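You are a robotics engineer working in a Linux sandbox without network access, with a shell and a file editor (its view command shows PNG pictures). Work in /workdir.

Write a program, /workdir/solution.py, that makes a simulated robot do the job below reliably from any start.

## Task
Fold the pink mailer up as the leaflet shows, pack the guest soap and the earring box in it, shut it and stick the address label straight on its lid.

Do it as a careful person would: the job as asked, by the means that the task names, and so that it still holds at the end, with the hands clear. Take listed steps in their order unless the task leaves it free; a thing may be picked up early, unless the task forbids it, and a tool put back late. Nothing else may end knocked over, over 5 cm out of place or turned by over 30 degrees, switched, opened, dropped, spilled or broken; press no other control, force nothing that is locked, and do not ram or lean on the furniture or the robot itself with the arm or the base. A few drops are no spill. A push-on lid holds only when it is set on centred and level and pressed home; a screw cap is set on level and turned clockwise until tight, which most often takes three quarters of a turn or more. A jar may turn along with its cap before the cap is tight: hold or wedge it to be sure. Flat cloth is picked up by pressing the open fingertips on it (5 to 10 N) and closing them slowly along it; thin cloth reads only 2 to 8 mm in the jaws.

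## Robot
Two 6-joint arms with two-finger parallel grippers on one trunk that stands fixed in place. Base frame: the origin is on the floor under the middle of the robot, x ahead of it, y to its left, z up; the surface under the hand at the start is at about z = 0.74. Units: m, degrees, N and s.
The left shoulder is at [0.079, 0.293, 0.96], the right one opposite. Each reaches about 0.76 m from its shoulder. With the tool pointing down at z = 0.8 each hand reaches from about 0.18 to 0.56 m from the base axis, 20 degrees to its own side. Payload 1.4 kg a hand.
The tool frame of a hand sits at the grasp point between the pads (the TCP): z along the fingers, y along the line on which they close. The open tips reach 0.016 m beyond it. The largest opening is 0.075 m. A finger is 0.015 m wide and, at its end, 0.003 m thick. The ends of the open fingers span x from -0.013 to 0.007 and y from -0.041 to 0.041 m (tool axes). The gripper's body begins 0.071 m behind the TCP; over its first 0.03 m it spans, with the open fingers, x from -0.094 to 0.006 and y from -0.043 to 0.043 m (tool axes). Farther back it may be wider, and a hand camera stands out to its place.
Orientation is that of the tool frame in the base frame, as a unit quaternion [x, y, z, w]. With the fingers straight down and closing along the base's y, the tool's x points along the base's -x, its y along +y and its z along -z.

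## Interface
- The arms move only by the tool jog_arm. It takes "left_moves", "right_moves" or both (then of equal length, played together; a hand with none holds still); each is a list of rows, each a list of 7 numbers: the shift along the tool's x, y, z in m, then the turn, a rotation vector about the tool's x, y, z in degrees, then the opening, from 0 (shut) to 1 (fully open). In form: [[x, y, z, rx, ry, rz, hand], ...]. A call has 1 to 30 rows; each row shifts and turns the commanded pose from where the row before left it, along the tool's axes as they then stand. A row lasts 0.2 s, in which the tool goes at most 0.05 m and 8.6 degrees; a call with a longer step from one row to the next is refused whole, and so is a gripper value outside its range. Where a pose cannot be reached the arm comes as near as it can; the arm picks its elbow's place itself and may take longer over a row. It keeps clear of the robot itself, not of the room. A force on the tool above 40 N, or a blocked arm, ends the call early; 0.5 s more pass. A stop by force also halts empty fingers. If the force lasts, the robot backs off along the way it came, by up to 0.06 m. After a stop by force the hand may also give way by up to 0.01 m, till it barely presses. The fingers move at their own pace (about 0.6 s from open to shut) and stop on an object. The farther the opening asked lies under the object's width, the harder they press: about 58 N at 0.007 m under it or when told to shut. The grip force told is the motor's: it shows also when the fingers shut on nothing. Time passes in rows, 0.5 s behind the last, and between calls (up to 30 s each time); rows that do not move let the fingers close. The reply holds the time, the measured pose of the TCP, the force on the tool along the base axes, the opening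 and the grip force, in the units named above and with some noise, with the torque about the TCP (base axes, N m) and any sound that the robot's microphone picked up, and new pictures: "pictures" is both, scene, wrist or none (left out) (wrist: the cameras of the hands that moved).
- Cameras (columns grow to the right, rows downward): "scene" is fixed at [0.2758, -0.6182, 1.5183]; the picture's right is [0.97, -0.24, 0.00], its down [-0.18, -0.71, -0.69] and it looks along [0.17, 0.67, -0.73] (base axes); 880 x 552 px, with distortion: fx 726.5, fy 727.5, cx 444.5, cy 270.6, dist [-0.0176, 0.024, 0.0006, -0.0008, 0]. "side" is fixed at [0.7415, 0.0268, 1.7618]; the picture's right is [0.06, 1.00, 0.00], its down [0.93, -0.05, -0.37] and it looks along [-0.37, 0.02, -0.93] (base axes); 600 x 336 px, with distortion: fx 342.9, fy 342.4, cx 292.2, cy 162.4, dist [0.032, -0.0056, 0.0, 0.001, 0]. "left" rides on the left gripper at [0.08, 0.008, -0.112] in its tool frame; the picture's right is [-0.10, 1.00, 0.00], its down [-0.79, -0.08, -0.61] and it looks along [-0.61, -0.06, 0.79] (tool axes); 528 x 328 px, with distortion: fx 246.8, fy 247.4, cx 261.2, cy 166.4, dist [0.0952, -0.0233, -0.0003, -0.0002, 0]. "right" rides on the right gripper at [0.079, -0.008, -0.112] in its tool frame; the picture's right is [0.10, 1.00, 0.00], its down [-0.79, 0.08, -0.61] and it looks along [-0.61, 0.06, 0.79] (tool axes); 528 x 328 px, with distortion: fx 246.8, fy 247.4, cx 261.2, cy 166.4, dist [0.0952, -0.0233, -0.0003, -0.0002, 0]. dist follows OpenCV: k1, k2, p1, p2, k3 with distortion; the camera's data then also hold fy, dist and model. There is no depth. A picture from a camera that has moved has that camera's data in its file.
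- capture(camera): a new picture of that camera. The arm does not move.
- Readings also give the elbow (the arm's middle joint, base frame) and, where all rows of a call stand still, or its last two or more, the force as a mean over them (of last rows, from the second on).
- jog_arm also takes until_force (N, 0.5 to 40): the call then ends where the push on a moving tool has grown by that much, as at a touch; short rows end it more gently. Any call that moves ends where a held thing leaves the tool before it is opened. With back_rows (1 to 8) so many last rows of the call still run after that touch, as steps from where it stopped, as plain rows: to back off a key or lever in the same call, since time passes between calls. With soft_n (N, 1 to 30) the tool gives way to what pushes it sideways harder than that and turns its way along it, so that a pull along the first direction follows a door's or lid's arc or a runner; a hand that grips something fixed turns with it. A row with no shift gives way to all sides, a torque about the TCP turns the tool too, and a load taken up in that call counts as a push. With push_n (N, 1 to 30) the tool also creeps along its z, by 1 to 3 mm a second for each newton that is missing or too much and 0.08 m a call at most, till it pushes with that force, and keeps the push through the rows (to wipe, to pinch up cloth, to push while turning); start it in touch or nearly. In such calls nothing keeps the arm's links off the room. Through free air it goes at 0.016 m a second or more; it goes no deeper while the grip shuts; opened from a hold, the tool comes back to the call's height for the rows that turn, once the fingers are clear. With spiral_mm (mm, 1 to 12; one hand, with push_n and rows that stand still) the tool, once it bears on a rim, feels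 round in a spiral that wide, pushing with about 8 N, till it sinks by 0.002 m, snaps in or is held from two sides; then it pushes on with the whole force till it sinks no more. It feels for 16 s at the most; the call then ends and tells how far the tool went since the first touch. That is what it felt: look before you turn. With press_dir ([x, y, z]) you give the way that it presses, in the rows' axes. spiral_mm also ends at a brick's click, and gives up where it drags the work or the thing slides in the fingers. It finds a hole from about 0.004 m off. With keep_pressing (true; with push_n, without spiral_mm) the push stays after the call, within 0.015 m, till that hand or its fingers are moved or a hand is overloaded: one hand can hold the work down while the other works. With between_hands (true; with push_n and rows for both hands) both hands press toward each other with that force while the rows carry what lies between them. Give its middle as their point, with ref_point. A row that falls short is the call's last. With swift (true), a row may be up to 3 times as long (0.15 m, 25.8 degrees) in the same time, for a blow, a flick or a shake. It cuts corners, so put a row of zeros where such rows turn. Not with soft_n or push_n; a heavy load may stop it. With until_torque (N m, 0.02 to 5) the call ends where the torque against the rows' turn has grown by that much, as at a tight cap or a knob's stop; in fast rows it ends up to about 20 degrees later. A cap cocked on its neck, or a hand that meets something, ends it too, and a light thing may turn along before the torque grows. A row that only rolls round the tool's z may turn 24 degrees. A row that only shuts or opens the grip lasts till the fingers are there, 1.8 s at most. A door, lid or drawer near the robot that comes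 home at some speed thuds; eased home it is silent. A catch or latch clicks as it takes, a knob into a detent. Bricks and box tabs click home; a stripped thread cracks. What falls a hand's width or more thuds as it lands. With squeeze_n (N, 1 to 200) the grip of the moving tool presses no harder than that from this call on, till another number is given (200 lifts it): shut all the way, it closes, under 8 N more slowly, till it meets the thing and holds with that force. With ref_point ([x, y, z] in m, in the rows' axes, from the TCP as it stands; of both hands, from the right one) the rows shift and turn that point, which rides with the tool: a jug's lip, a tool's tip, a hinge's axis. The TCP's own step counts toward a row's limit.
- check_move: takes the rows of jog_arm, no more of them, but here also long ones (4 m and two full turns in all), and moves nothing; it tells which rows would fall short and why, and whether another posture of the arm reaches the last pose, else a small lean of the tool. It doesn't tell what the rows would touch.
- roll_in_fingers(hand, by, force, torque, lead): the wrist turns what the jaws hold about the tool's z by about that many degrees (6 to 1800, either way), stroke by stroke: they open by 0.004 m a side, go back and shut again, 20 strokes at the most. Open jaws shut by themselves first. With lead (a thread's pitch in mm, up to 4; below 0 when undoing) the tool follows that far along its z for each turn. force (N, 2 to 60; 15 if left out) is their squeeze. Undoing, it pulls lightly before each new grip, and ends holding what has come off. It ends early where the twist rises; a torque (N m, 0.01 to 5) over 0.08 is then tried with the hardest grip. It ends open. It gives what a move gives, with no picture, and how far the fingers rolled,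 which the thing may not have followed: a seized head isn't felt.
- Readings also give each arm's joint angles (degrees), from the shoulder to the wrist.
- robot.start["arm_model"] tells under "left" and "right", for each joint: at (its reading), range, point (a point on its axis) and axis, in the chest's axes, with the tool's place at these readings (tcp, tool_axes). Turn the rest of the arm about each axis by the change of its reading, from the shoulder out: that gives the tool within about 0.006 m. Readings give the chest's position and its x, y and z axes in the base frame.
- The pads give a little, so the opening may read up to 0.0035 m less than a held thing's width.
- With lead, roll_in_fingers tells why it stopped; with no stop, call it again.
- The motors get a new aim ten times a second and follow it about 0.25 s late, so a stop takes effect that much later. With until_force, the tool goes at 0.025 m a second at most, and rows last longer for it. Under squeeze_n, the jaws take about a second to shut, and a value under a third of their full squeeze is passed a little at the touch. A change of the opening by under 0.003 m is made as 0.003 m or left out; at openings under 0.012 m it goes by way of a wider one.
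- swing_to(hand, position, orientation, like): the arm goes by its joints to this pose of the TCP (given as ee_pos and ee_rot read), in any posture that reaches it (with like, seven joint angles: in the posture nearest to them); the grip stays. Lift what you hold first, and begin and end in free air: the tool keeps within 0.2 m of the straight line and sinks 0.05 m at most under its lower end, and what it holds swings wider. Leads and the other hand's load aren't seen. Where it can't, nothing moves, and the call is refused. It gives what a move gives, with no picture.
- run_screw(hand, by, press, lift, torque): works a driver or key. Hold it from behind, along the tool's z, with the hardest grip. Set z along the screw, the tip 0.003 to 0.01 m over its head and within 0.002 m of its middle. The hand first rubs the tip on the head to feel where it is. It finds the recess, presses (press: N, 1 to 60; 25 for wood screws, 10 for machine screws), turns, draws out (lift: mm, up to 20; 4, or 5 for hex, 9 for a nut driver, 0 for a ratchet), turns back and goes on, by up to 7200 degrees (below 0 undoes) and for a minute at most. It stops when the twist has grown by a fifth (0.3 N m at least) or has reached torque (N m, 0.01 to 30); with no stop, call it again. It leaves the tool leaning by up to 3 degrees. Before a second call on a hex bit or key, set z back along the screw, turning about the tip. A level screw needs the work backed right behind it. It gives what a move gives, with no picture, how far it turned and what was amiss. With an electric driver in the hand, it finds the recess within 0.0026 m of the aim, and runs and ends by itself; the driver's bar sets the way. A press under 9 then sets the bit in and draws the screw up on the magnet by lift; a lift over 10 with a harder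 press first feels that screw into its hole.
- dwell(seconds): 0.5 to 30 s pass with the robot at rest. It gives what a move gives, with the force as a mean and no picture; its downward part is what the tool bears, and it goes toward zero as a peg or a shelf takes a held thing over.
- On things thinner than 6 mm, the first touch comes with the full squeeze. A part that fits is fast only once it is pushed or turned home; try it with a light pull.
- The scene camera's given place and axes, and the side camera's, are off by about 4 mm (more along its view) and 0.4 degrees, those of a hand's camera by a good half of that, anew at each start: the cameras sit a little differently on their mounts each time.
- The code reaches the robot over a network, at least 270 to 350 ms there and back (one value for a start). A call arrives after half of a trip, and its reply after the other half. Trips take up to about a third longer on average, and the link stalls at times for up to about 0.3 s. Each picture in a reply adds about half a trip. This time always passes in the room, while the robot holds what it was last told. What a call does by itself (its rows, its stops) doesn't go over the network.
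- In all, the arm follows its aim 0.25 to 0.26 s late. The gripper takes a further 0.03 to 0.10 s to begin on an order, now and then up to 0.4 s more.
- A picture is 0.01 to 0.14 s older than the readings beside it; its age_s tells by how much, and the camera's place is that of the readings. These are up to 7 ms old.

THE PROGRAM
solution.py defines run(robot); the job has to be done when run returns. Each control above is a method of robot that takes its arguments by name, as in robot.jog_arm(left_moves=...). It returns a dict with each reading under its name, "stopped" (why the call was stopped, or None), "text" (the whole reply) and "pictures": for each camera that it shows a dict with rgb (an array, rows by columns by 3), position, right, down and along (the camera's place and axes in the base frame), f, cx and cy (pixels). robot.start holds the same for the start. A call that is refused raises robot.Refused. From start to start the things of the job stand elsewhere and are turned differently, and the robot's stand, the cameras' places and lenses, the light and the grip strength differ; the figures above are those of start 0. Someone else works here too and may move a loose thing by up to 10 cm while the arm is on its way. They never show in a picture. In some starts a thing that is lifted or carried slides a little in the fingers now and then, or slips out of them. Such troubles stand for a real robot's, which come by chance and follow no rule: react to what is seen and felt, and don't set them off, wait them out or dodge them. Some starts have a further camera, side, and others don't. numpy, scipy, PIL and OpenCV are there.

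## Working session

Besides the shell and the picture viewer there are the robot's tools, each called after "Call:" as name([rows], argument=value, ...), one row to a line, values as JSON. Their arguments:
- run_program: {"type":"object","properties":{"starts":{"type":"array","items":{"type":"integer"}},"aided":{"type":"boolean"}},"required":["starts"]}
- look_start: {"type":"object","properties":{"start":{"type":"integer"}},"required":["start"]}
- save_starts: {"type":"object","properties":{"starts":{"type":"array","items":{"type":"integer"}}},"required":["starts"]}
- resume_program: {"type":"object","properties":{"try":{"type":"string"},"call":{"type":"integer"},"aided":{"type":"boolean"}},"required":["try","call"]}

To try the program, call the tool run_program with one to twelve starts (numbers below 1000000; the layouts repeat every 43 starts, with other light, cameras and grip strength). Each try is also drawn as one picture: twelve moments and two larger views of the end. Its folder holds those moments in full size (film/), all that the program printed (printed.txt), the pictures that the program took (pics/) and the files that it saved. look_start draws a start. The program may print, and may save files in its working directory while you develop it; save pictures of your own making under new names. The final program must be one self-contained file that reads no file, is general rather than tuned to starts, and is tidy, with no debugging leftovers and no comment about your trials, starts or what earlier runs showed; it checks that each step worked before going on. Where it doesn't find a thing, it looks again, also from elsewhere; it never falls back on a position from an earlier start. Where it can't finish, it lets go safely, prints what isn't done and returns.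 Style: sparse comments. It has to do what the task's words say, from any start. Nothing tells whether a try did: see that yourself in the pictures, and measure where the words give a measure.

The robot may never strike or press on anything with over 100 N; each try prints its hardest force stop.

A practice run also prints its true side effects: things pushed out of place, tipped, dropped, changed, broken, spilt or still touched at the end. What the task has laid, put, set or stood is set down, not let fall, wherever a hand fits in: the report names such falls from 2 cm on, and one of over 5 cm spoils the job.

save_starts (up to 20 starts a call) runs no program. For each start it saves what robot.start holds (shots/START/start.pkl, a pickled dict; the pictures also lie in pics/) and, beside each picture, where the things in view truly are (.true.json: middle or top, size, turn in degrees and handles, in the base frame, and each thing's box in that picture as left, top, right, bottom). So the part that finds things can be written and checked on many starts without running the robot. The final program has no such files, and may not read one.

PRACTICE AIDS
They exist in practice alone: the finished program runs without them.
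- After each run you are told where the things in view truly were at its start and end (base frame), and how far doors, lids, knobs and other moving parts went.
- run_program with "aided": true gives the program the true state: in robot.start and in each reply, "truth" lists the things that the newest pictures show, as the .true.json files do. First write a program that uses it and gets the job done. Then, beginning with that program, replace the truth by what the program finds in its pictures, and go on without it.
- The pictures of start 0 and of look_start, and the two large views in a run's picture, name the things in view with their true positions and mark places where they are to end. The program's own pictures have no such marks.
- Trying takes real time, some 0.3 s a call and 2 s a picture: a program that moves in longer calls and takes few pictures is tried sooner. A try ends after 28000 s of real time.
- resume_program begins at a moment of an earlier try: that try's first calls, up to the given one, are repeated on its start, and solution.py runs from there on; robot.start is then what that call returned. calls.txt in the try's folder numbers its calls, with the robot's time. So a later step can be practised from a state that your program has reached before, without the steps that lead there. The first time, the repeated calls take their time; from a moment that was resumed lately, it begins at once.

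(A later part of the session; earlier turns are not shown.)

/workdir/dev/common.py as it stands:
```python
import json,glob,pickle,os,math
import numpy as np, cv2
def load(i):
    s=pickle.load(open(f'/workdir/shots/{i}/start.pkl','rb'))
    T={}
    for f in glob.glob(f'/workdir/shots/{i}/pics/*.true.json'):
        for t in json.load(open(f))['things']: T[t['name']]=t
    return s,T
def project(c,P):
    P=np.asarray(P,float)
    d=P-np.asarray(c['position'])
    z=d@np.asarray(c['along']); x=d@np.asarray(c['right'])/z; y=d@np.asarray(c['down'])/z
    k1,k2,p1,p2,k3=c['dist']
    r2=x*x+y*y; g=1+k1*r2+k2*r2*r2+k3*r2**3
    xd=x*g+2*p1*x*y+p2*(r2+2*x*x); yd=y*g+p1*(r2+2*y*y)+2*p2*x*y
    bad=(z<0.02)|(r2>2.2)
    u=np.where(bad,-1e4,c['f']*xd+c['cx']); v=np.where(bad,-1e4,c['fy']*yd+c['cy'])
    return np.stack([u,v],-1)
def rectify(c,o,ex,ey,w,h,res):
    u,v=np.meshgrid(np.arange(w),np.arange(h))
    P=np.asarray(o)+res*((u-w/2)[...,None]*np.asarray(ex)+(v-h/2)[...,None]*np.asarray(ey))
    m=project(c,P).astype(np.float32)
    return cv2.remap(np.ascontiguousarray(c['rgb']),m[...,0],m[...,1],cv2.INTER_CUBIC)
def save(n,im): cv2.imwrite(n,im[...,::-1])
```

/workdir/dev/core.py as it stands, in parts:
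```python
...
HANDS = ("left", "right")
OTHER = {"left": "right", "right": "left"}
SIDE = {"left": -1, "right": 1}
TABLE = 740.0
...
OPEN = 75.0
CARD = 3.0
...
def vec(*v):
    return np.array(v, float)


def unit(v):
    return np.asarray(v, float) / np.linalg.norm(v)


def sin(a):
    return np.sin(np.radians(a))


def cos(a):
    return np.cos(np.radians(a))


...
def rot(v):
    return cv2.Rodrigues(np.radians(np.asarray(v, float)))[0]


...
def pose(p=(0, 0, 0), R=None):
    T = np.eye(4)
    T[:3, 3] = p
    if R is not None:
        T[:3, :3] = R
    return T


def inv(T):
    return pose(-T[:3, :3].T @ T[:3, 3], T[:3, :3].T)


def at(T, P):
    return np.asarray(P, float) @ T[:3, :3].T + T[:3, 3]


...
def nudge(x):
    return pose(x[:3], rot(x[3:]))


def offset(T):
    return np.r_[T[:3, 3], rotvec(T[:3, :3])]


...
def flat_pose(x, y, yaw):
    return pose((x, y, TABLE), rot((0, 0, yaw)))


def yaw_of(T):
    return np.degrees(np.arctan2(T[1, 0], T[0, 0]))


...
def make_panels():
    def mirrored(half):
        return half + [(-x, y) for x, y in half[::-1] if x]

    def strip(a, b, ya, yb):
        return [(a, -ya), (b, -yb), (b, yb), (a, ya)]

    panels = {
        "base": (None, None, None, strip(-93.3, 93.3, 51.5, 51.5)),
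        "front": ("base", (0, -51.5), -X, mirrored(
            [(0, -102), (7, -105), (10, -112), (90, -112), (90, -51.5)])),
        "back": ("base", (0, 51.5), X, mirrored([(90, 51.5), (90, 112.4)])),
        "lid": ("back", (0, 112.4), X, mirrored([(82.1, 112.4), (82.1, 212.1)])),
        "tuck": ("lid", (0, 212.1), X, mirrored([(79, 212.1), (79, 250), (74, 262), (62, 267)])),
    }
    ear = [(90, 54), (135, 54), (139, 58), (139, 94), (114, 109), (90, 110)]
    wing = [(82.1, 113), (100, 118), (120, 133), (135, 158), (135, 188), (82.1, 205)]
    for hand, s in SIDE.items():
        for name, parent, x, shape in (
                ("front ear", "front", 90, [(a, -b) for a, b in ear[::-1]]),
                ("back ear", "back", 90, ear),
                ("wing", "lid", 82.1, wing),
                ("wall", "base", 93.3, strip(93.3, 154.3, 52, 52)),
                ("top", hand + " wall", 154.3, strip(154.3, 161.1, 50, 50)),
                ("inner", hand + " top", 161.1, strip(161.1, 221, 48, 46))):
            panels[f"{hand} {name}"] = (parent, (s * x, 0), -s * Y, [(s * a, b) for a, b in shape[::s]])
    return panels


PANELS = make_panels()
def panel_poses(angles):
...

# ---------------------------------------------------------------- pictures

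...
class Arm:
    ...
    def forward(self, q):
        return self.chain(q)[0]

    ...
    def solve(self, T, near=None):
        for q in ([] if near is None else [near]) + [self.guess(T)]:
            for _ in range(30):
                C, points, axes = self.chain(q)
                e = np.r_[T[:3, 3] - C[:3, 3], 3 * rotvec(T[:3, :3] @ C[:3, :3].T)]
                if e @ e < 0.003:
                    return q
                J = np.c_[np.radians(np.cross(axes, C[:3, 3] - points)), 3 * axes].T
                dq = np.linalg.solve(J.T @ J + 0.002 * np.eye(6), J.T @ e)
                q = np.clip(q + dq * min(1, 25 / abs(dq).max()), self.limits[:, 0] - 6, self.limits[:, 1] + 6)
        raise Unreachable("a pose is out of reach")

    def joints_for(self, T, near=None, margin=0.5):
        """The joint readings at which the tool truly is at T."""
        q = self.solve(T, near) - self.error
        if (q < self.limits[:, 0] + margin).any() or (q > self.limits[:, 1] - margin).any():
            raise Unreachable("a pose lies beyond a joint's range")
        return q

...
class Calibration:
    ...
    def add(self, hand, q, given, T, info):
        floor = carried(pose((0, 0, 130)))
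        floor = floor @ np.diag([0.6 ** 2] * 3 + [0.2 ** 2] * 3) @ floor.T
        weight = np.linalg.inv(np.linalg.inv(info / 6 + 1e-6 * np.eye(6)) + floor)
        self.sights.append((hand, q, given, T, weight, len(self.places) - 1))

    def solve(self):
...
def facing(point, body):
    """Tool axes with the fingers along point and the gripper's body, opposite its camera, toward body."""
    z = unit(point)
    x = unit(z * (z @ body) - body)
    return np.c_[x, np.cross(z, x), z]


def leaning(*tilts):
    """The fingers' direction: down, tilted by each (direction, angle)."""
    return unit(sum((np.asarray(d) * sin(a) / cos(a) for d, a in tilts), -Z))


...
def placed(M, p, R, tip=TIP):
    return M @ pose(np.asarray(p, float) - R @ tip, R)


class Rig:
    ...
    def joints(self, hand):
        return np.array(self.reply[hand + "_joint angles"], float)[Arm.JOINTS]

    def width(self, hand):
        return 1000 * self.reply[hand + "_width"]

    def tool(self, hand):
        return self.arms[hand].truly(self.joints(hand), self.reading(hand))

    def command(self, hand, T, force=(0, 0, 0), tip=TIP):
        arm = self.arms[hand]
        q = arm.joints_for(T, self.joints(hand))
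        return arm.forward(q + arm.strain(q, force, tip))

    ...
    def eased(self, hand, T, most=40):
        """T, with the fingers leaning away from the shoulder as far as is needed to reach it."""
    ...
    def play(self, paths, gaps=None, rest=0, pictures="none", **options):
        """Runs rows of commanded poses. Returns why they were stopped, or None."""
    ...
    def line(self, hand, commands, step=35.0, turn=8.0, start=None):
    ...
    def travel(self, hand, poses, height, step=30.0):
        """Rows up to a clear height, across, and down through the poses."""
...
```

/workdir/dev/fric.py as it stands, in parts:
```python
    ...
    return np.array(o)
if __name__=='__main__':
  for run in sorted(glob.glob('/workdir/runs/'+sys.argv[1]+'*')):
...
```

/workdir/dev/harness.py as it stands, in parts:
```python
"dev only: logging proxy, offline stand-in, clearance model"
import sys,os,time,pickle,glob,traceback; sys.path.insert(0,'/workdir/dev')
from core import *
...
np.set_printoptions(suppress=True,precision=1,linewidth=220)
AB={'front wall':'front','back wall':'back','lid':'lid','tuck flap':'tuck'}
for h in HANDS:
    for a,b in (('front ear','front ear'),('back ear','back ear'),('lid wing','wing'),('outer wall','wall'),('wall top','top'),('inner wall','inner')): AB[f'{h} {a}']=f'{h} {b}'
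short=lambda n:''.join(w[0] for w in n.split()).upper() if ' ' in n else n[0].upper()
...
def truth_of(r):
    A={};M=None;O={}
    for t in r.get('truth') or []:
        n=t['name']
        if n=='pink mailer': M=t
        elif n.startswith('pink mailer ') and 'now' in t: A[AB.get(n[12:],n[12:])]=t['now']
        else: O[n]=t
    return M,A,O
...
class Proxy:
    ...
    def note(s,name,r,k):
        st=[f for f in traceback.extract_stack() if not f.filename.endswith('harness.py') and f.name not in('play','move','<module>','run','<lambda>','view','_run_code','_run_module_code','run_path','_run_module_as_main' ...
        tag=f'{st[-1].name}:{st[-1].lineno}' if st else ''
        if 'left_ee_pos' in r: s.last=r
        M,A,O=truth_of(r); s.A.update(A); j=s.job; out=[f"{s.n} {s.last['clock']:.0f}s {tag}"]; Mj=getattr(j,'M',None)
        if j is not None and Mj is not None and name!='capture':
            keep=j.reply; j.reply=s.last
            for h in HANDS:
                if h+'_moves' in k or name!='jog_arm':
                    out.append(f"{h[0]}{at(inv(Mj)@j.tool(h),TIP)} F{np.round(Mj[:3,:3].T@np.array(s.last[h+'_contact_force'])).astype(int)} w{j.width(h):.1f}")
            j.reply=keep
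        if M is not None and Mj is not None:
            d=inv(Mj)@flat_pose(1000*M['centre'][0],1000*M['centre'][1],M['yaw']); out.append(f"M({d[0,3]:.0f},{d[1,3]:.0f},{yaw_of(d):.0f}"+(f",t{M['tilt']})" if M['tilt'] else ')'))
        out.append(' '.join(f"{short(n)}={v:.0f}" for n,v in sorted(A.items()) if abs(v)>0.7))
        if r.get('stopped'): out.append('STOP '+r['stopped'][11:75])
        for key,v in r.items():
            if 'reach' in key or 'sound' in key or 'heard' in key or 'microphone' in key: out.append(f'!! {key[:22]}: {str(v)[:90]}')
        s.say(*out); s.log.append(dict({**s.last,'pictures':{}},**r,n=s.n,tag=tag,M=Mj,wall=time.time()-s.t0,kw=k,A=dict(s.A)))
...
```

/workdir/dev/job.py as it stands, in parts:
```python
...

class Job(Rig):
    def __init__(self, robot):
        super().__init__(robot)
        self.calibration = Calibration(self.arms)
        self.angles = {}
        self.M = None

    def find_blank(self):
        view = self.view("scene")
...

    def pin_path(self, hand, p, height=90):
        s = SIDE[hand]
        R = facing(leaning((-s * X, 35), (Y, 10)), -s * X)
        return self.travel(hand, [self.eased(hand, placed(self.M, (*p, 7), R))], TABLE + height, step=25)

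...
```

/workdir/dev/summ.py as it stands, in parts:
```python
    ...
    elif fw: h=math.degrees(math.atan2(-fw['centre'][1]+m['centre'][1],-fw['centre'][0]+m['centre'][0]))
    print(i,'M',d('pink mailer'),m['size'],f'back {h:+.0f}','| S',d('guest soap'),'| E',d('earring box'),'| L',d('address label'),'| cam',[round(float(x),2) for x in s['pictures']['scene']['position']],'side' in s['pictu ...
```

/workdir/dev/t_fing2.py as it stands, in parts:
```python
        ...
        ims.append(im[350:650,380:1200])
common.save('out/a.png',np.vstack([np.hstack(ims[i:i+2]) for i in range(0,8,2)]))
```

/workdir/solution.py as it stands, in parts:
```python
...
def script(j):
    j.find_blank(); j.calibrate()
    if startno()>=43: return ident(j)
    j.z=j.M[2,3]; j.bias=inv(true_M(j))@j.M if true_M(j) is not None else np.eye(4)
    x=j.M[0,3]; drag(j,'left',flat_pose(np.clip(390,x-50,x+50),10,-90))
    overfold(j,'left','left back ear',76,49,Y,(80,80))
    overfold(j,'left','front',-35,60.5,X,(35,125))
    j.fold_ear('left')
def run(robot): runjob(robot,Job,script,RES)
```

```bash
cd /workdir && cat > dev/sim.py <<'E'
"dev only: rough local stand-in (own MuJoCo model) for trying motions quickly"
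import sys; sys.path.insert(0,'/workdir/dev')
from core import *
import mujoco, common, copy
LONG={'front':'front wall','back':'back wall','lid':'lid','tuck':'tuck flap'}
for h in HANDS:
    for a,b in (('front ear','front ear'),('back ear','back ear'),('lid wing','wing'),('outer wall','wall'),('wall top','top'),('inner wall','inner')): LONG[f'{h} {b}']=f'{h} {a}'
S=lambda v:' '.join(f'{x:.7g}' for x in np.ravel(v))
quat=lambda R:Rotation.from_matrix(R).as_quat()[[3,0,1,2]]
K=vec(270,400,300,17,14,9); PHI=vec(.05,.2,.1,.6,.6,.7)
def prism(shape,z0,z1): return np.array([(x,y,z) for x,y in shape for z in (z0,z1)])/1000
class Sim:
    class Refused(Exception): pass
    def __init__(s,start=20,M=None,seed=0,err=0.0,keep=0.55,mu=1.3,mucard=0.35,tc=0.006,errors=None,things=None,angles=None,impratio=10,noslip=0,low=-30,pics=False):
        st,TR=common.load(start); s.rng=rng=np.random.default_rng(seed); s.st=st; s.keep=keep; s.pics=pics
        class R: start=st
        rig=Rig(R); s.arms=rig.arms; s.aim=dict(rig.aim); s.q={h:s.arms[h].solve(s.aim[h],rig.joints(h)) for h in HANDS}
        s.err=errors or {h:rng.normal(size=6)*err*vec(.4,.3,.3,1,1,1) for h in HANDS}
        t=TR['pink mailer']; M=flat_pose(1000*t['centre'][0],1000*t['centre'][1],t['yaw']) if M is None else M
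        A=[];W=[];ACT=[]
        def mesh(n,V): A.append(f'<mesh name="{n}" vertex="{S(V)}"/>'); return f'type="mesh" mesh="{n}"'
        def panel(name,origin):
            par,pt,ax,shape=PANELS[name]; o=np.zeros(2) if par is None else np.array(pt,float); sh=np.array(shape,float)
            area=cv2.contourArea(sh.astype(np.float32))*1e-6; n=name.replace(' ','_')
            if par is None: x=f'<body name="base" pos="{S(at(M,(0,0,1.5))/1000)}" quat="{S(quat(M[:3,:3]))}"><freejoint/>'
            else:
                d=(sh-o)@np.cross(Z,ax)[:2]; L=np.ptp(sh[abs(d)<.01]@ax[:2]); k=0.015*L/96
                x=f'<body name="{n}" pos="{S(np.r_[o-origin,0]/1000)}"><joint name="{n}" axis="{S(ax)}" range="{low} 178" stiffness="{k}" damping="{k*0.04}" armature="3e-6" solreflimit="0.004 1"/>'
            x+=f'<geom name="{n}" {mesh(n,prism(sh-o,-1.5,1.5))} mass="{area*0.45}" friction="{mucard}" rgba=".9 .6 .7 1" contype="1" conaffinity="7"/>'
            return x+''.join(panel(c,o) for c in PANELS if PANELS[c][0]==name)+'</body>'
        W.append(panel('base',np.zeros(2)))
        s.things=things or {n:flat_pose(1000*TR[n]['centre'][0],1000*TR[n]['centre'][1],TR[n]['yaw']) for n in ('guest soap','earring box')}
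        for n,size,m,c in (('guest soap',(35,22.5,9),.06,'.9 .8 .3 1'),('earring box',(25,25,9),.02,'.2 .6 .6 1')):
            T=s.things[n]; W.append(f'<body name="{n}" pos="{S(at(T,(0,0,9))/1000)}" quat="{S(quat(T[:3,:3]))}"><freejoint/><geom name="{n}" type="box" size="{S(vec(*size)/1000)}" mass="{m}" friction="0.5" rgba="{c}" contype="1" conaffinity="7"/></body>')
        for h in HANDS:
            arm=s.arms[h]; x='';last=np.zeros(3); P=arm.points
            for i in range(6):
                x+=f'<body gravcomp="1" pos="{S((P[i]-last)/1000)}"><joint name="{h}{i}" axis="{S(arm.axes[i])}" ref="{arm.home[i]}" armature="{(.2,.2,.1,.01,.005,.003)[i]}" damping="{K[i]*0.08}" frictionloss="{K[i]*np.radians(PHI[i])}" solreffriction="0.004 1" solimpfriction="0.99 0.999 0.001"/><inertial pos="0 0 0" mass="{(.5,1,1,.6,.4,.3)[i]}" diaginertia=".001 .001 .001"/>'; last=P[i]
                if 1<=i<5: x+=f'<geom name="{h} link{i}" type="capsule" fromto="0 0 0 {S((P[i+1]-P[i])/1000)}" size="0.036" class="arm"/>'
                ACT.append(f'<position joint="{h}{i}" kp="{K[i]}"/>')
            x+=f'<body name="{h}" gravcomp="1" pos="{S((arm.tool[:3,3]-last)/1000)}" quat="{S(quat(arm.tool[:3,:3]))}"><inertial pos="-.04 0 -.1" mass=".5" diaginertia=".001 .001 .001"/>'
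            x+=f'<geom name="{h} palm" type="box" pos="-.044 0 -.086" size=".05 .043 .015" class="arm"/><geom name="{h} motor" type="cylinder" pos="-.043 0 -.134" size=".033 .033" class="arm"/><geom name="{h} cam" type="box" pos=".088 0 -.126" size=".014 .02 .012" class="arm"/><geom name="{h} stalk" type="capsule" fromto="0 0 -.125 .075 0 -.128" size=".007" class="arm"/>'
            for k,sg in enumerate((1,-1)):
                x+=f'<body gravcomp="1"><joint name="{h}f{k}" type="slide" axis="0 {sg} 0" range="0 0.0375" armature="0.3" damping="100"/><inertial pos="0 0 -.03" mass=".05" diaginertia="1e-4 1e-4 1e-4"/>'
                for m,secs in enumerate((((16,-4,3,3),(14,-6.5,5.5,3.1),(11,-8.5,7,3.4),(0,-18,7,4.6),(-10,-24.5,7.5,6.4)),((-10,-24.5,7.5,6.4),(-71,-65,8,28)))):
                    V=[(xx,sg*y,z) for z,a,b,t in secs for xx in (a,b) for y in (0,t)]
                    x+=f'<geom name="{h} finger{k}{m}" {mesh(f"{h}{k}{m}",np.array(V)/1000)} class="arm"/>'
                x+='</body>'; ACT.append(f'<position joint="{h}f{k}" kp="16000" forcerange="-58 58"/>')
            W.append(x+'</body>'*7)
        EQ=''.join(f'<joint joint1="{h}f0" joint2="{h}f1" solref="0.004 1"/>' for h in HANDS)
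        xml=f'''<mujoco><option timestep="0.001" integrator="implicitfast" cone="elliptic" impratio="{impratio}" noslip_iterations="{noslip}"><flag multiccd="enable"/></option>
<default><geom solref="{tc} 1" solimp="0.95 0.99 0.001"/><default class="arm"><geom contype="2" conaffinity="0" friction="{mu}" rgba=".25 .25 .28 1" mass="0"/></default></default>
<asset>{''.join(A)}</asset><worldbody><geom name="table" type="plane" pos="0 0 .74" size="2 2 1" friction="0.35" contype="4" conaffinity="3" rgba=".8 .65 .4 1"/>{''.join(W)}</worldbody><equality>{EQ}</equality><actuator>{''.join(ACT)}</actuator></mujoco>'''
        s.m=m=mujoco.MjModel.from_xml_string(xml); s.d=d=mujoco.MjData(m)
        s.names=[n for n in PANELS if n!='base']; s.hq=np.array([m.joint(n.replace(' ','_')).qposadr[0] for n in s.names]); s.hj=np.array([m.joint(n.replace(' ','_')).id for n in s.names]); s.rest=np.zeros(len(s.names))
        s.jq={h:np.array([m.joint(f'{h}{i}').qposadr[0] for i in range(6)]) for h in HANDS}; s.fq={h:m.joint(h+'f0').qposadr[0] for h in HANDS}
        s.gap={h:75. for h in HANDS}; s.gaim=dict(s.gap); s.squeeze={h:58 for h in HANDS}; s.latched=set(); s.sounds=[]; s.frames=[]; s.film=None; s.hits={}; s.peak=0
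        for h in HANDS: d.qpos[s.jq[h]]=np.radians(s.q[h]+s.err[h]); d.qpos[s.fq[h]:s.fq[h]+2]=.0375
        for n,a in (angles or {}).items(): i=s.names.index(n); s.rest[i]=a; d.qpos[s.hq[i]]=np.radians(a)
        s.advance(0.3,s.q,s.q); s.start={**st,**s.reply()}; s.start['pictures']={}
    def advance(s,dur,q0,q1):
        m,d=s.m,s.d; n=int(round(dur/0.01))
        for i in range(n):
            for k,h in enumerate(HANDS):
                d.ctrl[8*k:8*k+6]=np.radians(q0[h]+(q1[h]-q0[h])*(i+1)/n+s.err[h]); s.gap[h]+=np.clip(s.gaim[h]-s.gap[h],-1.25,1.25); d.ctrl[8*k+6:8*k+8]=(s.gap[h]-(3 if s.gaim[h]==0 else 0))/2000
            m.qpos_spring[s.hq]=np.radians(s.rest); mujoco.mj_step(m,d,10); a=np.degrees(d.qpos[s.hq])
            free=np.array([n.split()[0] not in s.latched or n.split()[-1] not in('wall','top','inner') for n in s.names]) if s.latched else True
            s.rest=np.where(free,np.minimum(np.maximum(s.rest,np.where(a>9,s.keep*(a-9),-99)),a+9),s.rest)
            if i%5==0:
                for h in HANDS:
                    I=[s.names.index(f'{h} {x}') for x in('wall','top','inner')]
                    if h not in s.latched and a[I[0]]>80 and a[I].sum()>255:
                        x=at(panel_poses(dict(zip(s.names,a)))[h+' inner'],(SIDE[h]*221,0,1.5))
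                        if abs(x[0])>85 and x[2]<6: s.latched.add(h); s.rest[I]=90; m.jnt_stiffness[s.hj[I]]*=60; m.dof_damping[m.jnt_dofadr[s.hj[I]]]*=10; s.sounds.append('click')
                for c in d.contact[:d.ncon] if s.film is not None else ():
                    a,b=sorted((m.geom(c.geom1).name,m.geom(c.geom2).name),key=lambda n:' ' not in n or not n.startswith(HANDS))
                    if a.startswith(HANDS) and ' ' in a: s.hits[(a.rstrip('01') if 'link' in a else a[:-1] if 'finger' in a else a,b)]=1
        if s.film is not None: s.frames.append((len(s.film),d.time,d.qpos.copy()))
    def force(s,h):
        m,d=s.m,s.d; F=np.zeros(3); f=np.zeros(6)
        for i,c in enumerate(d.contact[:d.ncon]):
            for g,sg in ((c.geom1,-1),(c.geom2,1)):
                if m.geom(g).name.startswith(h+' '): mujoco.mj_contactForce(m,d,i,f); F+=sg*c.frame.reshape(3,3).T@f[:3]
        return F
    def body(s,n): b=s.d.body(n); return pose(b.xpos*1000,b.xmat.reshape(3,3))
    def mailer(s): return s.body('base')@pose((0,0,-1.5))
    def angles(s): return dict(zip(s.names,np.degrees(s.d.qpos[s.hq])))
    def reply(s,stopped=None):
        r=dict(clock=s.d.time,stopped=stopped,pictures={},text='')
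        for h in HANDS:
            q=np.degrees(s.d.qpos[s.jq[h]])-s.err[h]; T=s.arms[h].forward(q)
            r.update({h+'_ee_pos':T[:3,3]/1000,h+'_ee_rot':Rotation.from_matrix(T[:3,:3]).as_quat(),h+'_joint angles':np.insert(q,2,0),h+'_contact_force':s.force(h),h+'_moment':np.zeros(3),h+'_width':2*s.d.qpos[s.fq[h]]})
        info=lambda n,T:dict(name=n,centre=T[:3,3]/1000,yaw=yaw_of(T),tilt=int(np.degrees(np.arccos(min(1,T[2,2])))))
        r['truth']=[info('pink mailer',s.body('base'))]+[info(n,s.body(n)) for n in s.things]+[dict(name='pink mailer '+LONG[n],now=a) for n,a in s.angles().items()]
        if s.sounds: r['sound']=' '.join(s.sounds); s.sounds=[]
        if s.hits: r['hits']=' '.join(sorted(f"{a[0]}.{a.split()[1].replace('finger','f')}>{''.join(w[0] for w in b.split('_')).upper() if '_' in b else b[:5]}" for a,b in s.hits)); s.hits={}
        return r
    def jog_arm(s,left_moves=None,right_moves=None,pictures='none',squeeze_n=None):
        rows={h:v for h,v in zip(HANDS,(left_moves,right_moves)) if v}; n=len(next(iter(rows.values()))); assert 0<n<=30
        if s.film is not None: s.film.append(n)
        for h in rows:
            if squeeze_n: k=8*HANDS.index(h); s.m.actuator_forcerange[k+6:k+8]=vec(-1,1)*min(squeeze_n,58)
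        s.advance(0.2,s.q,s.q); short=None
        for i in range(n):
            q=dict(s.q)
            for h,v in rows.items():
                row=np.array(v[i]); assert np.linalg.norm(row[:3])<=0.05 and np.linalg.norm(row[3:6])<=8.6,row
                s.aim[h]=s.aim[h]@nudge(row[:6]*[1000,1000,1000,1,1,1]); s.gaim[h]=row[6]*75
                try: q[h]=s.arms[h].joints_for(s.aim[h],q[h],-0.3)
                except Unreachable: short=f'{h} row {i+1}'
            s.advance(0.2,s.q,q); s.q=q; s.peak=max(s.peak,*(np.linalg.norm(s.force(h)) for h in rows))
        s.advance(0.3,s.q,s.q); r=s.reply(); s.advance(0.2,s.q,s.q)
        if short: r['out of reach']=short
        if s.peak>38: r['hits']=r.get('hits','')+f' FORCE {s.peak:.0f}'
        s.peak=0
        return r
    def dwell(s,seconds): s.advance(seconds,s.q,s.q); return s.reply()
    def save(s): return copy.deepcopy({k:getattr(s,k) for k in('aim','q','rest','gap','gaim','latched')}),s.d.qpos.copy(),s.m.jnt_stiffness.copy(),s.m.dof_damping.copy()
    def load(s,x): s.__dict__.update(copy.deepcopy(x[0])); s.d.qpos[:]=x[1]; s.d.qvel[:]=0; s.m.jnt_stiffness[:]=x[2]; s.m.dof_damping[:]=x[3]; s.advance(0.05,s.q,s.q)
    def rays(s,eye,V):
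        n=len(V); g=np.zeros(n,np.int32); t=np.zeros(n); N=np.zeros(3*n)
        mujoco.mj_multiRay(s.m,s.d,eye/1000,V.ravel(),None,1,-1,g,t,N,n,10.); N=N.reshape(-1,3)
        return g,t,s.m.geom_rgba[g,:3]*(0.62+0.38*N@unit((-.3,.45,.8)))[:,None]*(g>=0)[:,None]
    def shot(s,M,target,frm,span=260,w=300,hh=225,dist=900):
        eye=at(M,np.array(target)+dist*unit(frm)); z=unit(at(M,target)-eye); x=unit(np.cross(z,Z)); y=np.cross(z,x)
        u,v=np.meshgrid(np.arange(w)-w/2,np.arange(hh)-hh/2); V=z+(u[...,None]*x+v[...,None]*y)*span/w/dist
        g,t,c=s.rays(eye,V.reshape(-1,3)); im=(c.reshape(hh,w,3)*255).astype(np.uint8); g=g.reshape(hh,w)
        im[:-1,:-1][(g[:-1,:-1]!=g[1:,:-1])|(g[:-1,:-1]!=g[:-1,1:])]//=2
        return im
    def sheet(s,M,calls,target,frm,count=15,span=260,name='out/a.png'):
        F=[f for f in s.frames if f[0] in calls]; F=[F[i] for i in sorted(set(np.linspace(0,len(F)-1,count).round().astype(int)))]; keep=s.d.qpos.copy(); ims=[]
        for c,t,q in F:
            s.d.qpos[:]=q; mujoco.mj_kinematics(s.m,s.d); im=s.shot(M,target,frm,span); cv2.putText(im,f'{c} {t:.1f}',(4,14),0,.45,(255,255,0),1); ims.append(im)
        s.d.qpos[:]=keep; mujoco.mj_forward(s.m,s.d); W=5 if len(ims)>12 else 4; ims+=[ims[0]*0]*(-len(ims)%W)
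        common.save('/workdir/'+name,np.vstack([np.hstack(ims[i:i+W]) for i in range(0,len(ims),W)]))
E
cat > dev/replay.py <<'E'
"replay the rows of a real run in the stand-in, from the arm state after call A to call B"
import sys; sys.path.insert(0,'/workdir/dev')
from harness import *
from sim import Sim
def replay(run,a,b,**kw):
    L=pickle.load(open(f'/workdir/runs/{run}/log.pkl','rb')); st=pickle.loads(pickle.load(open(f'/workdir/runs/{run}/states.pkl','rb'))[a]); M=st['M'].copy(); dz=TABLE-M[2,3]; M[2,3]=TABLE
    s=Sim(int(run.split('start')[1])%43,M=M,errors={h:st['arms'][h].error for h in HANDS},**kw); s.film=[]
    for h in HANDS:
        s.aim[h]=pose(Z*dz)@st['aim'][h]; s.q[h]=s.arms[h].solve(s.aim[h]); s.d.qpos[s.jq[h]]=np.radians(s.q[h]+s.err[h]); s.gap[h]=s.gaim[h]=st['gap'][h]
    for e in L[a+1:b+1]:
        r=s.jog_arm(**{k:v for k,v in e['kw'].items() if 'moves' in k}); _,A,_=truth_of(r)
        print(e['n'],*[f"{h[0]} d{1000*(r[h+'_ee_pos']-e[h+'_ee_pos'])-Z*dz} F{r[h+'_contact_force']} real{np.array(e[h+'_contact_force'])}" for h in HANDS if h+'_moves' in e['kw']],{short(n):round(v) for n,v in A.items() if abs(v)>1},r.get('hits'))
    return s,M
if __name__=='__main__':
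    t=time.time(); s,M=replay('020_start20',10,20); print(time.time()-t,s.d.time)
    s.sheet(M,[2],(-125,76,25),(0,-1,.15),span=130); print(time.time()-t)
E
python3 dev/replay.py
```

```text
11 l d[ 0.8 -3.1  0.8] F[-1.6  0.5  9.8] real[-0.8  1.2  8. ] r d[-1.5  2.9  0.5] F[-1.  -0.5 18.4] real[-2.9 -3.2 25.9] {} l.f0>table r.f0>base r.f1>base
12 l d[ 0.5 10.9  0.9] F[-0.9  3.6  4.4] real[ 1.2  1.3 -1.9] {'LBE': 52} l.f0>LBE l.f0>table r.f0>base r.f1>base
13 l d[-2.5 63.5 -7.8] F[-1.  18.1  4.3] real[-3.8  2.6  2.6] {'LBE': 11} l.f0>LBE r.f0>base r.f1>base
14 l d[-0.5  2.6 -1.3] F[0. 0. 0.] real[-0.2  0.3  1. ] {'LBE': 5, 'RBE': 3} l.f0>LBE l.f1>LBE r.f0>base r.f1>base
15 l d[-1.8 -0.   0.2] F[0. 0. 0.] real[ 1.2 -0.9 -2.8] {'LBE': 5} r.f0>base r.f1>base
16 l d[ 2.6 -4.   2.2] F[0. 0. 0.] real[ 0.2 -0.6  2.2] r d[-0.8 -0.7 -1.9] F[0. 0. 0.] real[-0.2 -0.4  2. ] {'LBE': 6} r.f0>base r.f1>base
17 l d[-0.1 -0.6  0.1] F[-1.4  2.  13.5] real[-3.3  5.1 18.3] r d[ 0.4  1.7 -0.1] F[-1.2 -0.9 19.4] real[-2.3 -1.9 22. ] {'LBE': 7} l.f1>table r.f0>back r.f1>back
18 l d[ 0.8  0.1 -0.4] F[0. 0. 0.] real[-0.6 -0.1 -2.4] {'LBE': 8} l.f1>table r.f0>back r.f1>back
19 l d[2.3 0.5 0.5] F[0. 0. 0.] real[-2.6  2.8  1.4] {'LBE': 8} r.f0>back r.f1>back
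20 l d[ 1.   1.1 -0.8] F[0. 0. 0.] real[-0.3 -0.7  2.1] {'LBE': 8} r.f0>back r.f1>back
9.971970081329346 27.100000000010137
10.656965732574463
```

```bash
cd /workdir && cat > /tmp/a.py <<'E'
import sys; sys.path.insert(0,'/workdir/dev')
from replay import *
s,M=replay('020_start20',16,18); s.sheet(M,[2],(-40,-100,20),(1,0,.1),span=110,count=12)
E
python3 /tmp/a.py
```

```text
17 l d[-0.9 -1.8  0.1] F[-1.5  1.8 13.2] real[-3.3  5.1 18.3] r d[-0.5  2.8 -0.1] F[-0.8 -0.4 17.7] real[-2.3 -1.9 22. ] {} l.f1>table r.f0>back r.f1>back
18 l d[ 0.8  0.1 -0.4] F[0. 0. 0.] real[-0.6 -0.1 -2.4] {} l.f1>table r.f0>back r.f1>back
```

View /workdir/out/a.png

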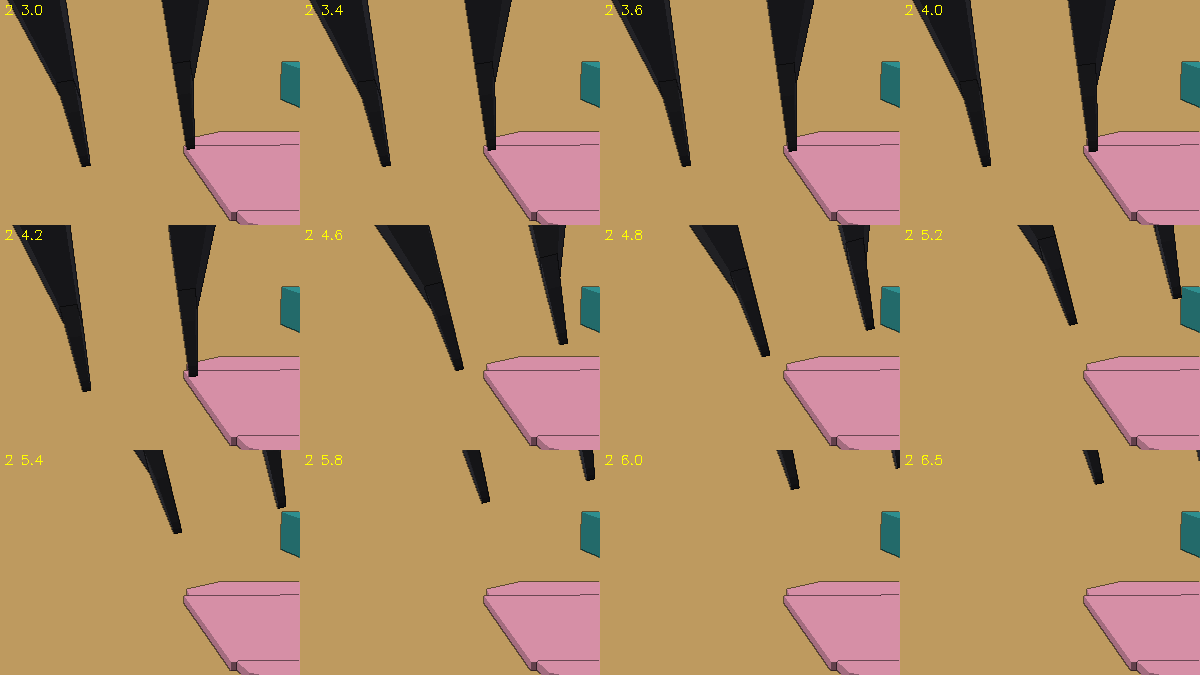

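```bash
cd /workdir && cat > /tmp/a.py <<'E'
import sys; sys.path.insert(0,'/workdir/dev')
from replay import *
s=Sim(20); M=s.mailer(); print(M); s.advance(1,s.q,s.q); print(offset(inv(M)@s.mailer()))
s,M=replay('020_start20',16,17); print(offset(inv(M)@s.mailer()))
E
python3 /tmp/a.py
```

```text
[[  0.1   1.    0.  438. ]
 [ -1.    0.1   0.   45. ]
 [  0.   -0.    1.  740. ]
 [  0.    0.    0.    1. ]]
[-0. -0. -0.  0.  0.  0.]
17 l d[-0.9 -1.8  0.1] F[-1.5  1.8 13.2] real[-3.3  5.1 18.3] r d[-0.5  2.8 -0.1] F[-0.8 -0.4 17.7] real[-2.3 -1.9 22. ] {} l.f1>table r.f0>back r.f1>back
[ 1.1 30.7 -0.  -0.1  0.   3.8]
```

```bash
cd /workdir && cat > /tmp/a.py <<'E'
import sys; sys.path.insert(0,'/workdir/dev')
from replay import *
s,M=replay('020_start20',16,16); print(offset(inv(M)@s.mailer()))
for i in range(6):
    s.advance(0.05,s.q,s.q); print(offset(inv(M)@s.mailer()),s.hits,at(inv(M)@s.body('right'),TIP))
E
python3 /tmp/a.py
```

```text
[-0. -0. -0.  0.  0.  0.]
[ 0.2 16.6  0.   0.   0.   1.8] {('right finger0', 'back'): 1} [ 34.  123.3  12.1]
[ 0.8 27.6  0.  -0.  -0.   3.3] {('right finger0', 'back'): 1} [ 34.  123.3  12.1]
[ 1.1 30.6 -0.   0.   0.   3.8] {('right finger0', 'back'): 1} [ 34.  123.3  12.1]
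[ 1.1 30.6 -0.  -0.  -0.   3.8] {('right finger0', 'back'): 1} [ 34.  123.3  12.1]
[ 1.1 30.6 -0.  -0.  -0.   3.8] {('right finger0', 'back'): 1} [ 34.  123.3  12.1]
[ 1.1 30.6 -0.  -0.  -0.   3.8] {('right finger0', 'back'): 1} [ 34.  123.3  12.1]
```

```bash
cd /workdir && sed -i "s/s.gap\[h\]=s.gaim\[h\]=st\['gap'\]\[h\]/s.gap[h]=s.gaim[h]=st['gap'][h]; s.d.qpos[s.fq[h]:s.fq[h]+2]=s.gap[h]\/2000/" dev/replay.py && cat > /tmp/a.py <<'E'
import sys,io,contextlib; sys.path.insert(0,'/workdir/dev')
from replay import *
for kw in (dict(),dict(tc=0.01),dict(tc=0.02),dict(impratio=1),dict(impratio=3,tc=0.01),dict(mu=1.0)):
    out=[]
    for run in ('020_start20','020_start18','020_start38'):
        for a,n in ((10,'left back ear'),(16,'front')):
            with contextlib.redirect_stdout(io.StringIO()): s,M=replay(run,a,a+2,**kw)
            i=s.names.index(n); out.append(round(max(np.degrees(f[2][s.hq[i]]) for f in s.frames)))
    print(kw,out,flush=True)
s,M=replay('020_start20',16,18); s.sheet(M,[2],(-40,-100,20),(1,0,.1),span=110,count=12)
E
python3 /tmp/a.py
```

```text
{} [50, 61, 54, 61, 48, 1]
{'tc': 0.01} [51, 61, 54, 61, 48, 0]
{'tc': 0.02} [51, 0, 0, 1, 0, 0]
{'impratio': 1} [49, 38, 52, 26, 47, 31]
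{'impratio': 3, 'tc': 0.01} [51, 52, 54, 46, 48, 1]
{'mu': 1.0} [50, 61, 54, 61, 48, 60]
17 l d[-0.9 -1.8  0.1] F[-1.5  1.8 13.2] real[-3.3  5.1 18.3] r d[ 1.   2.3 -0.2] F[-0.5 -0.1 17.1] real[-2.3 -1.9 22. ] {} l.f1>table r.f0>lid r.f1>lid
18 l d[-1.6  0.9 -1.2] F[-0.7  0.5  0.3] real[-0.6 -0.1 -2.4] {'F': 61, 'B': -27, 'L': 17, 'LFE': -1, 'LBE': -2, 'RFE': -1, 'RBE': -2} l.f1>front l.f1>table r.f0>lid r.f1>lid
```

View /workdir/out/a.png

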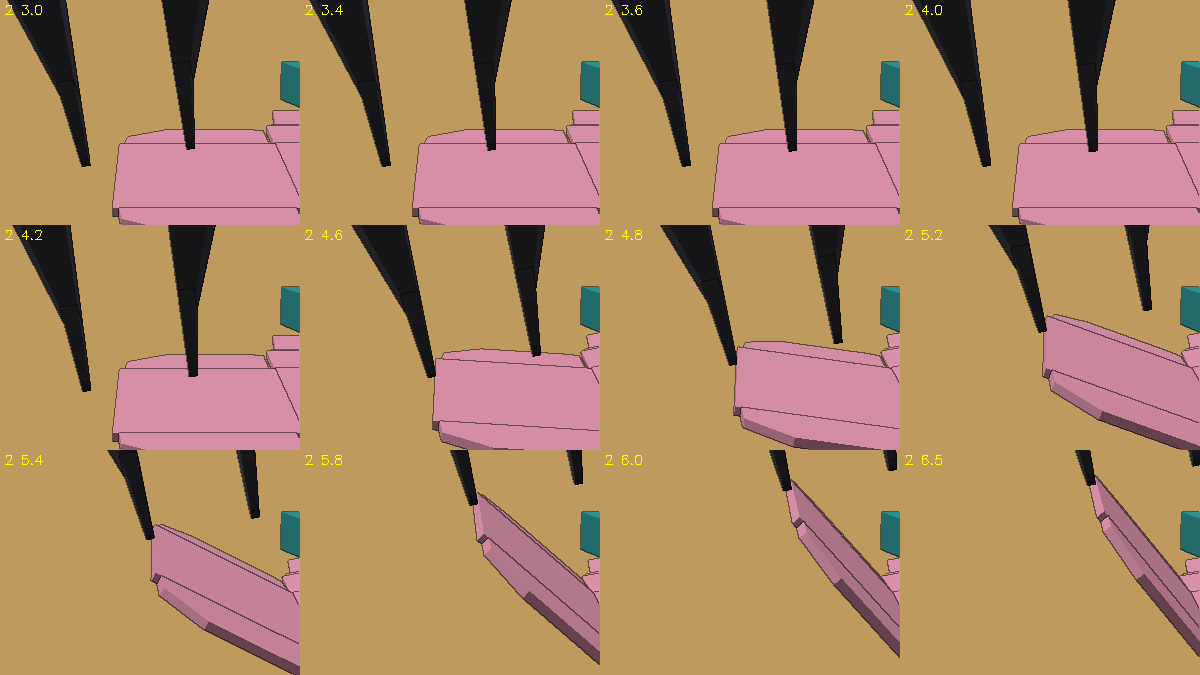

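```bash
cd /workdir
python3 - <<'E'
s=open('dev/sim.py').read()
s=s.replace("((16,-4,3,3),(14,-6.5,5.5,3.1),(11,-8.5,7,3.4)","((16,-6,5.5,3),(11,-10,7,3.4)")
# arm lags the gripper by 0.15 s
s=s.replace("d.ctrl[8*k:8*k+6]=np.radians(q0[h]+(q1[h]-q0[h])*(i+1)/n+s.err[h]);","s.lag[h].append(q0[h]+(q1[h]-q0[h])*(i+1)/n); s.lag[h]=s.lag[h][-12:]; d.ctrl[8*k:8*k+6]=np.radians(s.lag[h][0]+s.err[h]);")
s=s.replace("s.gap={h:75. for h in HANDS};","s.lag={h:[] for h in HANDS}; s.gap={h:75. for h in HANDS};")
s=s.replace("def load(s,x): ","def load(s,x): s.lag={h:[] for h in HANDS}; ").replace("s.advance(0.3,s.q,s.q); r=s.reply()","s.advance(0.45,s.q,s.q); r=s.reply()").replace("'gaim','latched')}),s.d.qpos.copy(),","'gaim','latched')}),s.d.qpos.copy(),")
open('dev/sim.py','w').write(s)
s=open('dev/replay.py').read()
s=s.replace("s.film=[]","s.film=[]; s.lag={h:[] for h in HANDS}")
open('dev/replay.py','w').write(s)
s=open('dev/harness.py').read()
s=s.replace("'heard' in key or","'hits' in key or").replace("str(v)[:90]","str(v)[:150]")
open('dev/harness.py','w').write(s)
E
cat > dev/local.py <<'E'
"run job scripts in the stand-in; perception is replaced by the truth plus noise"
import sys; sys.path.insert(0,'/workdir/dev')
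from harness import *
from sim import Sim
from job import *
os.makedirs('/tmp/dry',exist_ok=True); os.chdir('/tmp/dry')
class Local(Job):
    noise=0
    def locate(j,*a,**k):
        s=j.robot.rb; M=s.mailer(); n=s.rng.normal(size=3)*j.noise*[1,1,.4]; j.M=flat_pose(M[0,3]+n[0],M[1,3]+n[1],yaw_of(M)+n[2])
def make(x=390,y=0,yaw=-90,quiet=False,noise=0,**kw):
    kw.setdefault('things',{'guest soap':flat_pose(420,330,20),'earring box':flat_pose(330,350,50)})
    s=Sim(20,M=flat_pose(x,y,yaw),**kw); p=Proxy(s); j=Local(p); p.job=j; j.noise=noise; j.locate(); p.snap=lambda:None
    if not quiet: p.f=sys.stdout; s.film=[]
    return s,j
def angles(s): return {short(n):round(v) for n,v in s.angles().items() if abs(v)>1.5}
E
python3 - <<'E'
s=open('/workdir/dev/job.py').read()
s=s[:s.index("    def pin_path")]
s=s.replace('''class Job(Rig):''','''class Section:
    """Hand postures in the upright plane across a crease: u runs inward from the crease, z up from the table."""

    def __init__(self, origin, inward, body, side_tilt):
        self.origin, self.inward = vec(*origin, 0), inward
        self.upright = facing(leaning((body, side_tilt)), body)
        self.sense = np.sign(self.upright[:, 1] @ inward)
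        self.corner = 5.0 if side_tilt > 8 else -1.0

    def tip(self, gap, finger):
        return vec(self.corner, self.sense * finger * gap / 2, 16)

    def pose(self, M, u, z, tilt, gap, finger):
        R = rot(np.cross(self.inward, Z) * tilt) @ self.upright
        return placed(M, self.origin + u * self.inward + z * Z, R, self.tip(gap, finger))


OUTER, INNER = -1, 1


def polar(angle, radius):
    return -radius * cos(angle), CARD / 2 + radius * sin(angle)


class Job(Rig):''')
s+='''    def locate(self):
        pass

    def trace(self, hand, section, finger, keys, step=10.0, turn=7.5):
        """Rows and openings through the keys (u, z, tilt, gap[, downward force]), the first being the present one."""
        keys = np.array([(*key, 0)[:5] for key in keys], float)
        path, gaps = [], []
        for a, b in zip(keys, keys[1:]):
            count = max(1, int(np.ceil(max(np.linalg.norm((b - a)[:2]) / step, abs(b - a)[2] / turn,
                                           abs(b - a)[3] / 2 / step) - 1e-6)))
            for i in range(count):
                *key, force = a + (b - a) * (i + 1) / count
                T = self.command(hand, section.pose(self.M, *key, finger), -Z * force, section.tip(key[3], finger))
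                rows = self.line(hand, [T], 45, 8.4, path[-1] if path else None)
                path, gaps = path + rows, gaps + [key[3]] * len(rows)
        return path, gaps

    def follow(self, hand, section, finger, keys, step=10.0, **options):
        path, gaps = self.trace(hand, section, finger, keys, step)
        return self.play({hand: path}, {hand: [self.gap[hand]] + gaps}, **options)

    def pinch_up(self, hand, section, length, roll=40, squeeze=6, force=11):
        """One fingertip pins the card beyond the crease, the other takes the flap by its edge and lifts it."""
        u = min(OPEN - length - 7, 14)
        gap = length + u + 7
        self.play({hand: self.travel(hand, [section.pose(self.M, u, 14, 2, gap, INNER)], TABLE + 90)}, {hand: gap})
        T = section.pose(self.M, u, CARD, 2, gap, INNER)
        self.play({hand: self.line(hand, [self.command(hand, T, -Z * f, section.tip(0, 0)) for f in (0, force)], 7)})
        self.play({}, {hand: 0}, rest=3, squeeze_n=squeeze)
        gap = self.width(hand)
        u, z = (at(inv(self.M) @ self.tool(hand), section.tip(gap, INNER)) - section.origin) @ np.c_[section.inward, Z]
        path, _ = self.trace(hand, section, INNER, [(u, z, 2, gap, force), (u, z, -roll, gap, force)], turn=6)
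        self.play({hand: path}, pictures="wrist")
        path, _ = self.trace(hand, section, INNER, [(u, z, -roll, gap), (u, z + 1, -roll, gap), (u, z + 40, -roll, gap)], 20)
        self.play({hand: path}, {hand: OPEN}, squeeze_n=200)

    def pin(self, hand, p, force=8, tilt=30):
        s = SIDE[hand]
        T = self.eased(hand, placed(self.M, (*p, 5), facing(leaning((-s * X, tilt), (Y, 12)), -s * X)))
        path = self.travel(hand, [pose(Z * 10) @ T], TABLE + 90, 25)
        return path + self.line(hand, [self.command(hand, T, -Z * f) for f in (0, force)], 6, start=path[-1])

    def overfold(self, hand, section, length, pin, tilt=38, gap=30.0):
        other = OTHER[hand]
        start = (-length - 9, 4, tilt, gap)
        paths = {hand: self.travel(hand, [section.pose(self.M, *start, OUTER)], TABLE + 80, 20), other: self.pin(other, pin)}
        self.play(paths, {hand: gap, other: 0}, pictures="wrist")
        r = 0.68 * length
        arc = [(-length + 4, 4), polar(20, length - 7), polar(45, r + 3)] + [polar(a, r) for a in range(60, 166, 15)]
        self.follow(hand, section, OUTER, [start] + [(*p, tilt, gap) for p in arc] + [(r, 2 * CARD, tilt, gap, 4)], 11, pictures="wrist")
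        back = [polar(a, r) for a in range(165, 70, -15)] + [polar(70, length + 20)]
        self.follow(hand, section, OUTER, [(r, 2 * CARD, tilt, gap)] + [(*p, tilt, gap) for p in back], 16, pictures="wrist")

    def away(self, hand):
        s = SIDE[hand]
        T = placed(flat_pose(*self.M[:2, 3], -90), (s * 230, -50, 150), facing(-Z, vec(-s, 1, 0)))
        return self.travel(hand, [self.eased(hand, T)], TABLE + 110)

    def fold_back_ear(self, hand, **kw):
        s = SIDE[hand]
        section = Section((s * 90, 76), -s * X, Y, 20)
        self.play({OTHER[hand]: self.away(OTHER[hand])})
        self.pinch_up(hand, section, 49, **kw)
        self.locate()
        self.overfold(hand, section, 49, (-s * 130, 20))

    def fold_front(self, hand, **kw):
        s = SIDE[hand]
        section = Section((s * 35, -51.5), Y, -s * X, 25)
        self.play({OTHER[hand]: self.away(OTHER[hand])})
        self.pinch_up(hand, section, 60.5, **kw)
        self.locate()
        self.overfold(hand, section, 60.5, (-s * 135, 20))
'''
open('/workdir/dev/job.py','w').write(s)
E
cat > /tmp/a.py <<'E'
import sys; sys.path.insert(0,'/workdir/dev')
from local import *
s,j=make(); M=j.M
j.fold_back_ear('left'); j.locate(); j.fold_front('left')
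s.sheet(M,range(3,9),(-100,76,35),(0,-1,.15),span=170,count=20)
E
python3 /tmp/a.py
```

```text
1 2s fold_back_ear:144 r[230.8 -52.5 149.9] F[0 0 0] w75.0 M(-0,-0,-0) 
2 5s pinch_up:108 l[-110.7   79.7   16.3] F[0 0 0] w70.0 M(-0,-0,-0) 
3 6s pinch_up:110 l[-111.4   78.     3.5] F[ 0  0 10] w70.0 M(0,-0,0)  !! hits: l.f0>table l.f1>back
4 8s pinch_up:111 l[-111.6   78.1    3.4] F[-2 -1 12] w59.8 M(-3,0,0)  !! hits: l.f0>LBE l.f0>table l.f1>back
5 10s pinch_up:115 l[-105.4   79.1   20.7] F[-3  0  7] w44.6 M(2,-0,-0) LBE=43 !! hits: l.f0>LBE l.f1>LBE l.f1>back
6 12s pinch_up:117 l[-101.5   81.8   59.7] F[0 0 0] w75.0 M(6,0,-1) LBE=7 !! hits: l.f0>LBE l.f1>LBE
7 16s overfold:129 l[-138.2   81.2   15.2] F[0 0 0] w30.0 r[132.3  19.5   5.9] F[ 0  0 10] w-1.6 M(-0,0,0) LBE=7 RI=-2 RT=2 !! hits: r.f0>RW r.f1>RW
8 20s follow:102 l[-48.5  78.6  15.5] F[0 0 4] w29.9 M(0,2,-1) LBE=179 RI=-2 RT=2 !! hits: l.f0>LBE l.f0>back r.f0>RW r.f1>RW
9 23s follow:102 l[-103.4   83.4   75.5] F[0 0 0] w30.0 M(0,2,-1) LBE=94 RI=-2 RT=2 !! hits: l.f0>LBE l.f0>back r.f0>RW r.f1>RW
10 26s fold_front:152 r[229. -41. 150.] F[0 0 0] w-1.5 M(0,-0,-0) LBE=94 !! hits: r.f0>RW r.f1>RW
11 30s pinch_up:108 l[-29.4 -84.1  16.5] F[0 0 0] w75.0 M(0,-0,-0) LBE=94
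12 32s pinch_up:110 l[-30.7 -84.5   4.3] F[ 0 -1  9] w74.9 M(0,-0,-0) LBE=94 !! hits: l.f0>base
13 34s pinch_up:111 l[-30.9 -82.1   3.9] F[ 0 -3 12] w62.9 M(0,-2,-0) LBE=94 !! hits: l.f0>base l.f1>front l.f1>table
14 36s pinch_up:115 l[-30.5 -74.5  24.8] F[ 0 -1 10] w56.5 M(0,-1,-0) F=43 LBE=94 LFE=-1 RFE=-1 !! hits: l.f0>base l.f0>front l.f1>front
15 37s pinch_up:117 l[-28.6 -72.4  62.5] F[0 0 0] w75.0 M(0,1,-0) F=16 LBE=94 LFE=-1 RFE=-1 !! hits: l.f0>base l.f0>front l.f1>front
16 41s overfold:129 l[ -29.2 -111.7   14.9] F[0 0 0] w30.0 r[137.3  19.5   5.8] F[ 0  0 10] w-1.6 M(-0,0,0) F=16 LBE=94 LFE=-1 RFE=-1 RI=-2 RT=2 !! hits: r.f0>RW r.f1>RW
17 46s follow:102 l[-29.7   0.7  20. ] F[-1 -3  9] w29.8 M(-0,2,-1) F=173 LBE=94 LFE=-31 RFE=-31 RI=-2 RT=2 !! hits: l.f1>front r.f0>RW r.f1>RW
18 49s follow:102 l[-26.8 -68.2  88.7] F[0 0 0] w30.0 M(-0,3,-1) F=90 LBE=94 LFE=-22 RFE=-22 RI=-2 RT=2 !! hits: l.f1>front r.f0>RW r.f1>RW
```

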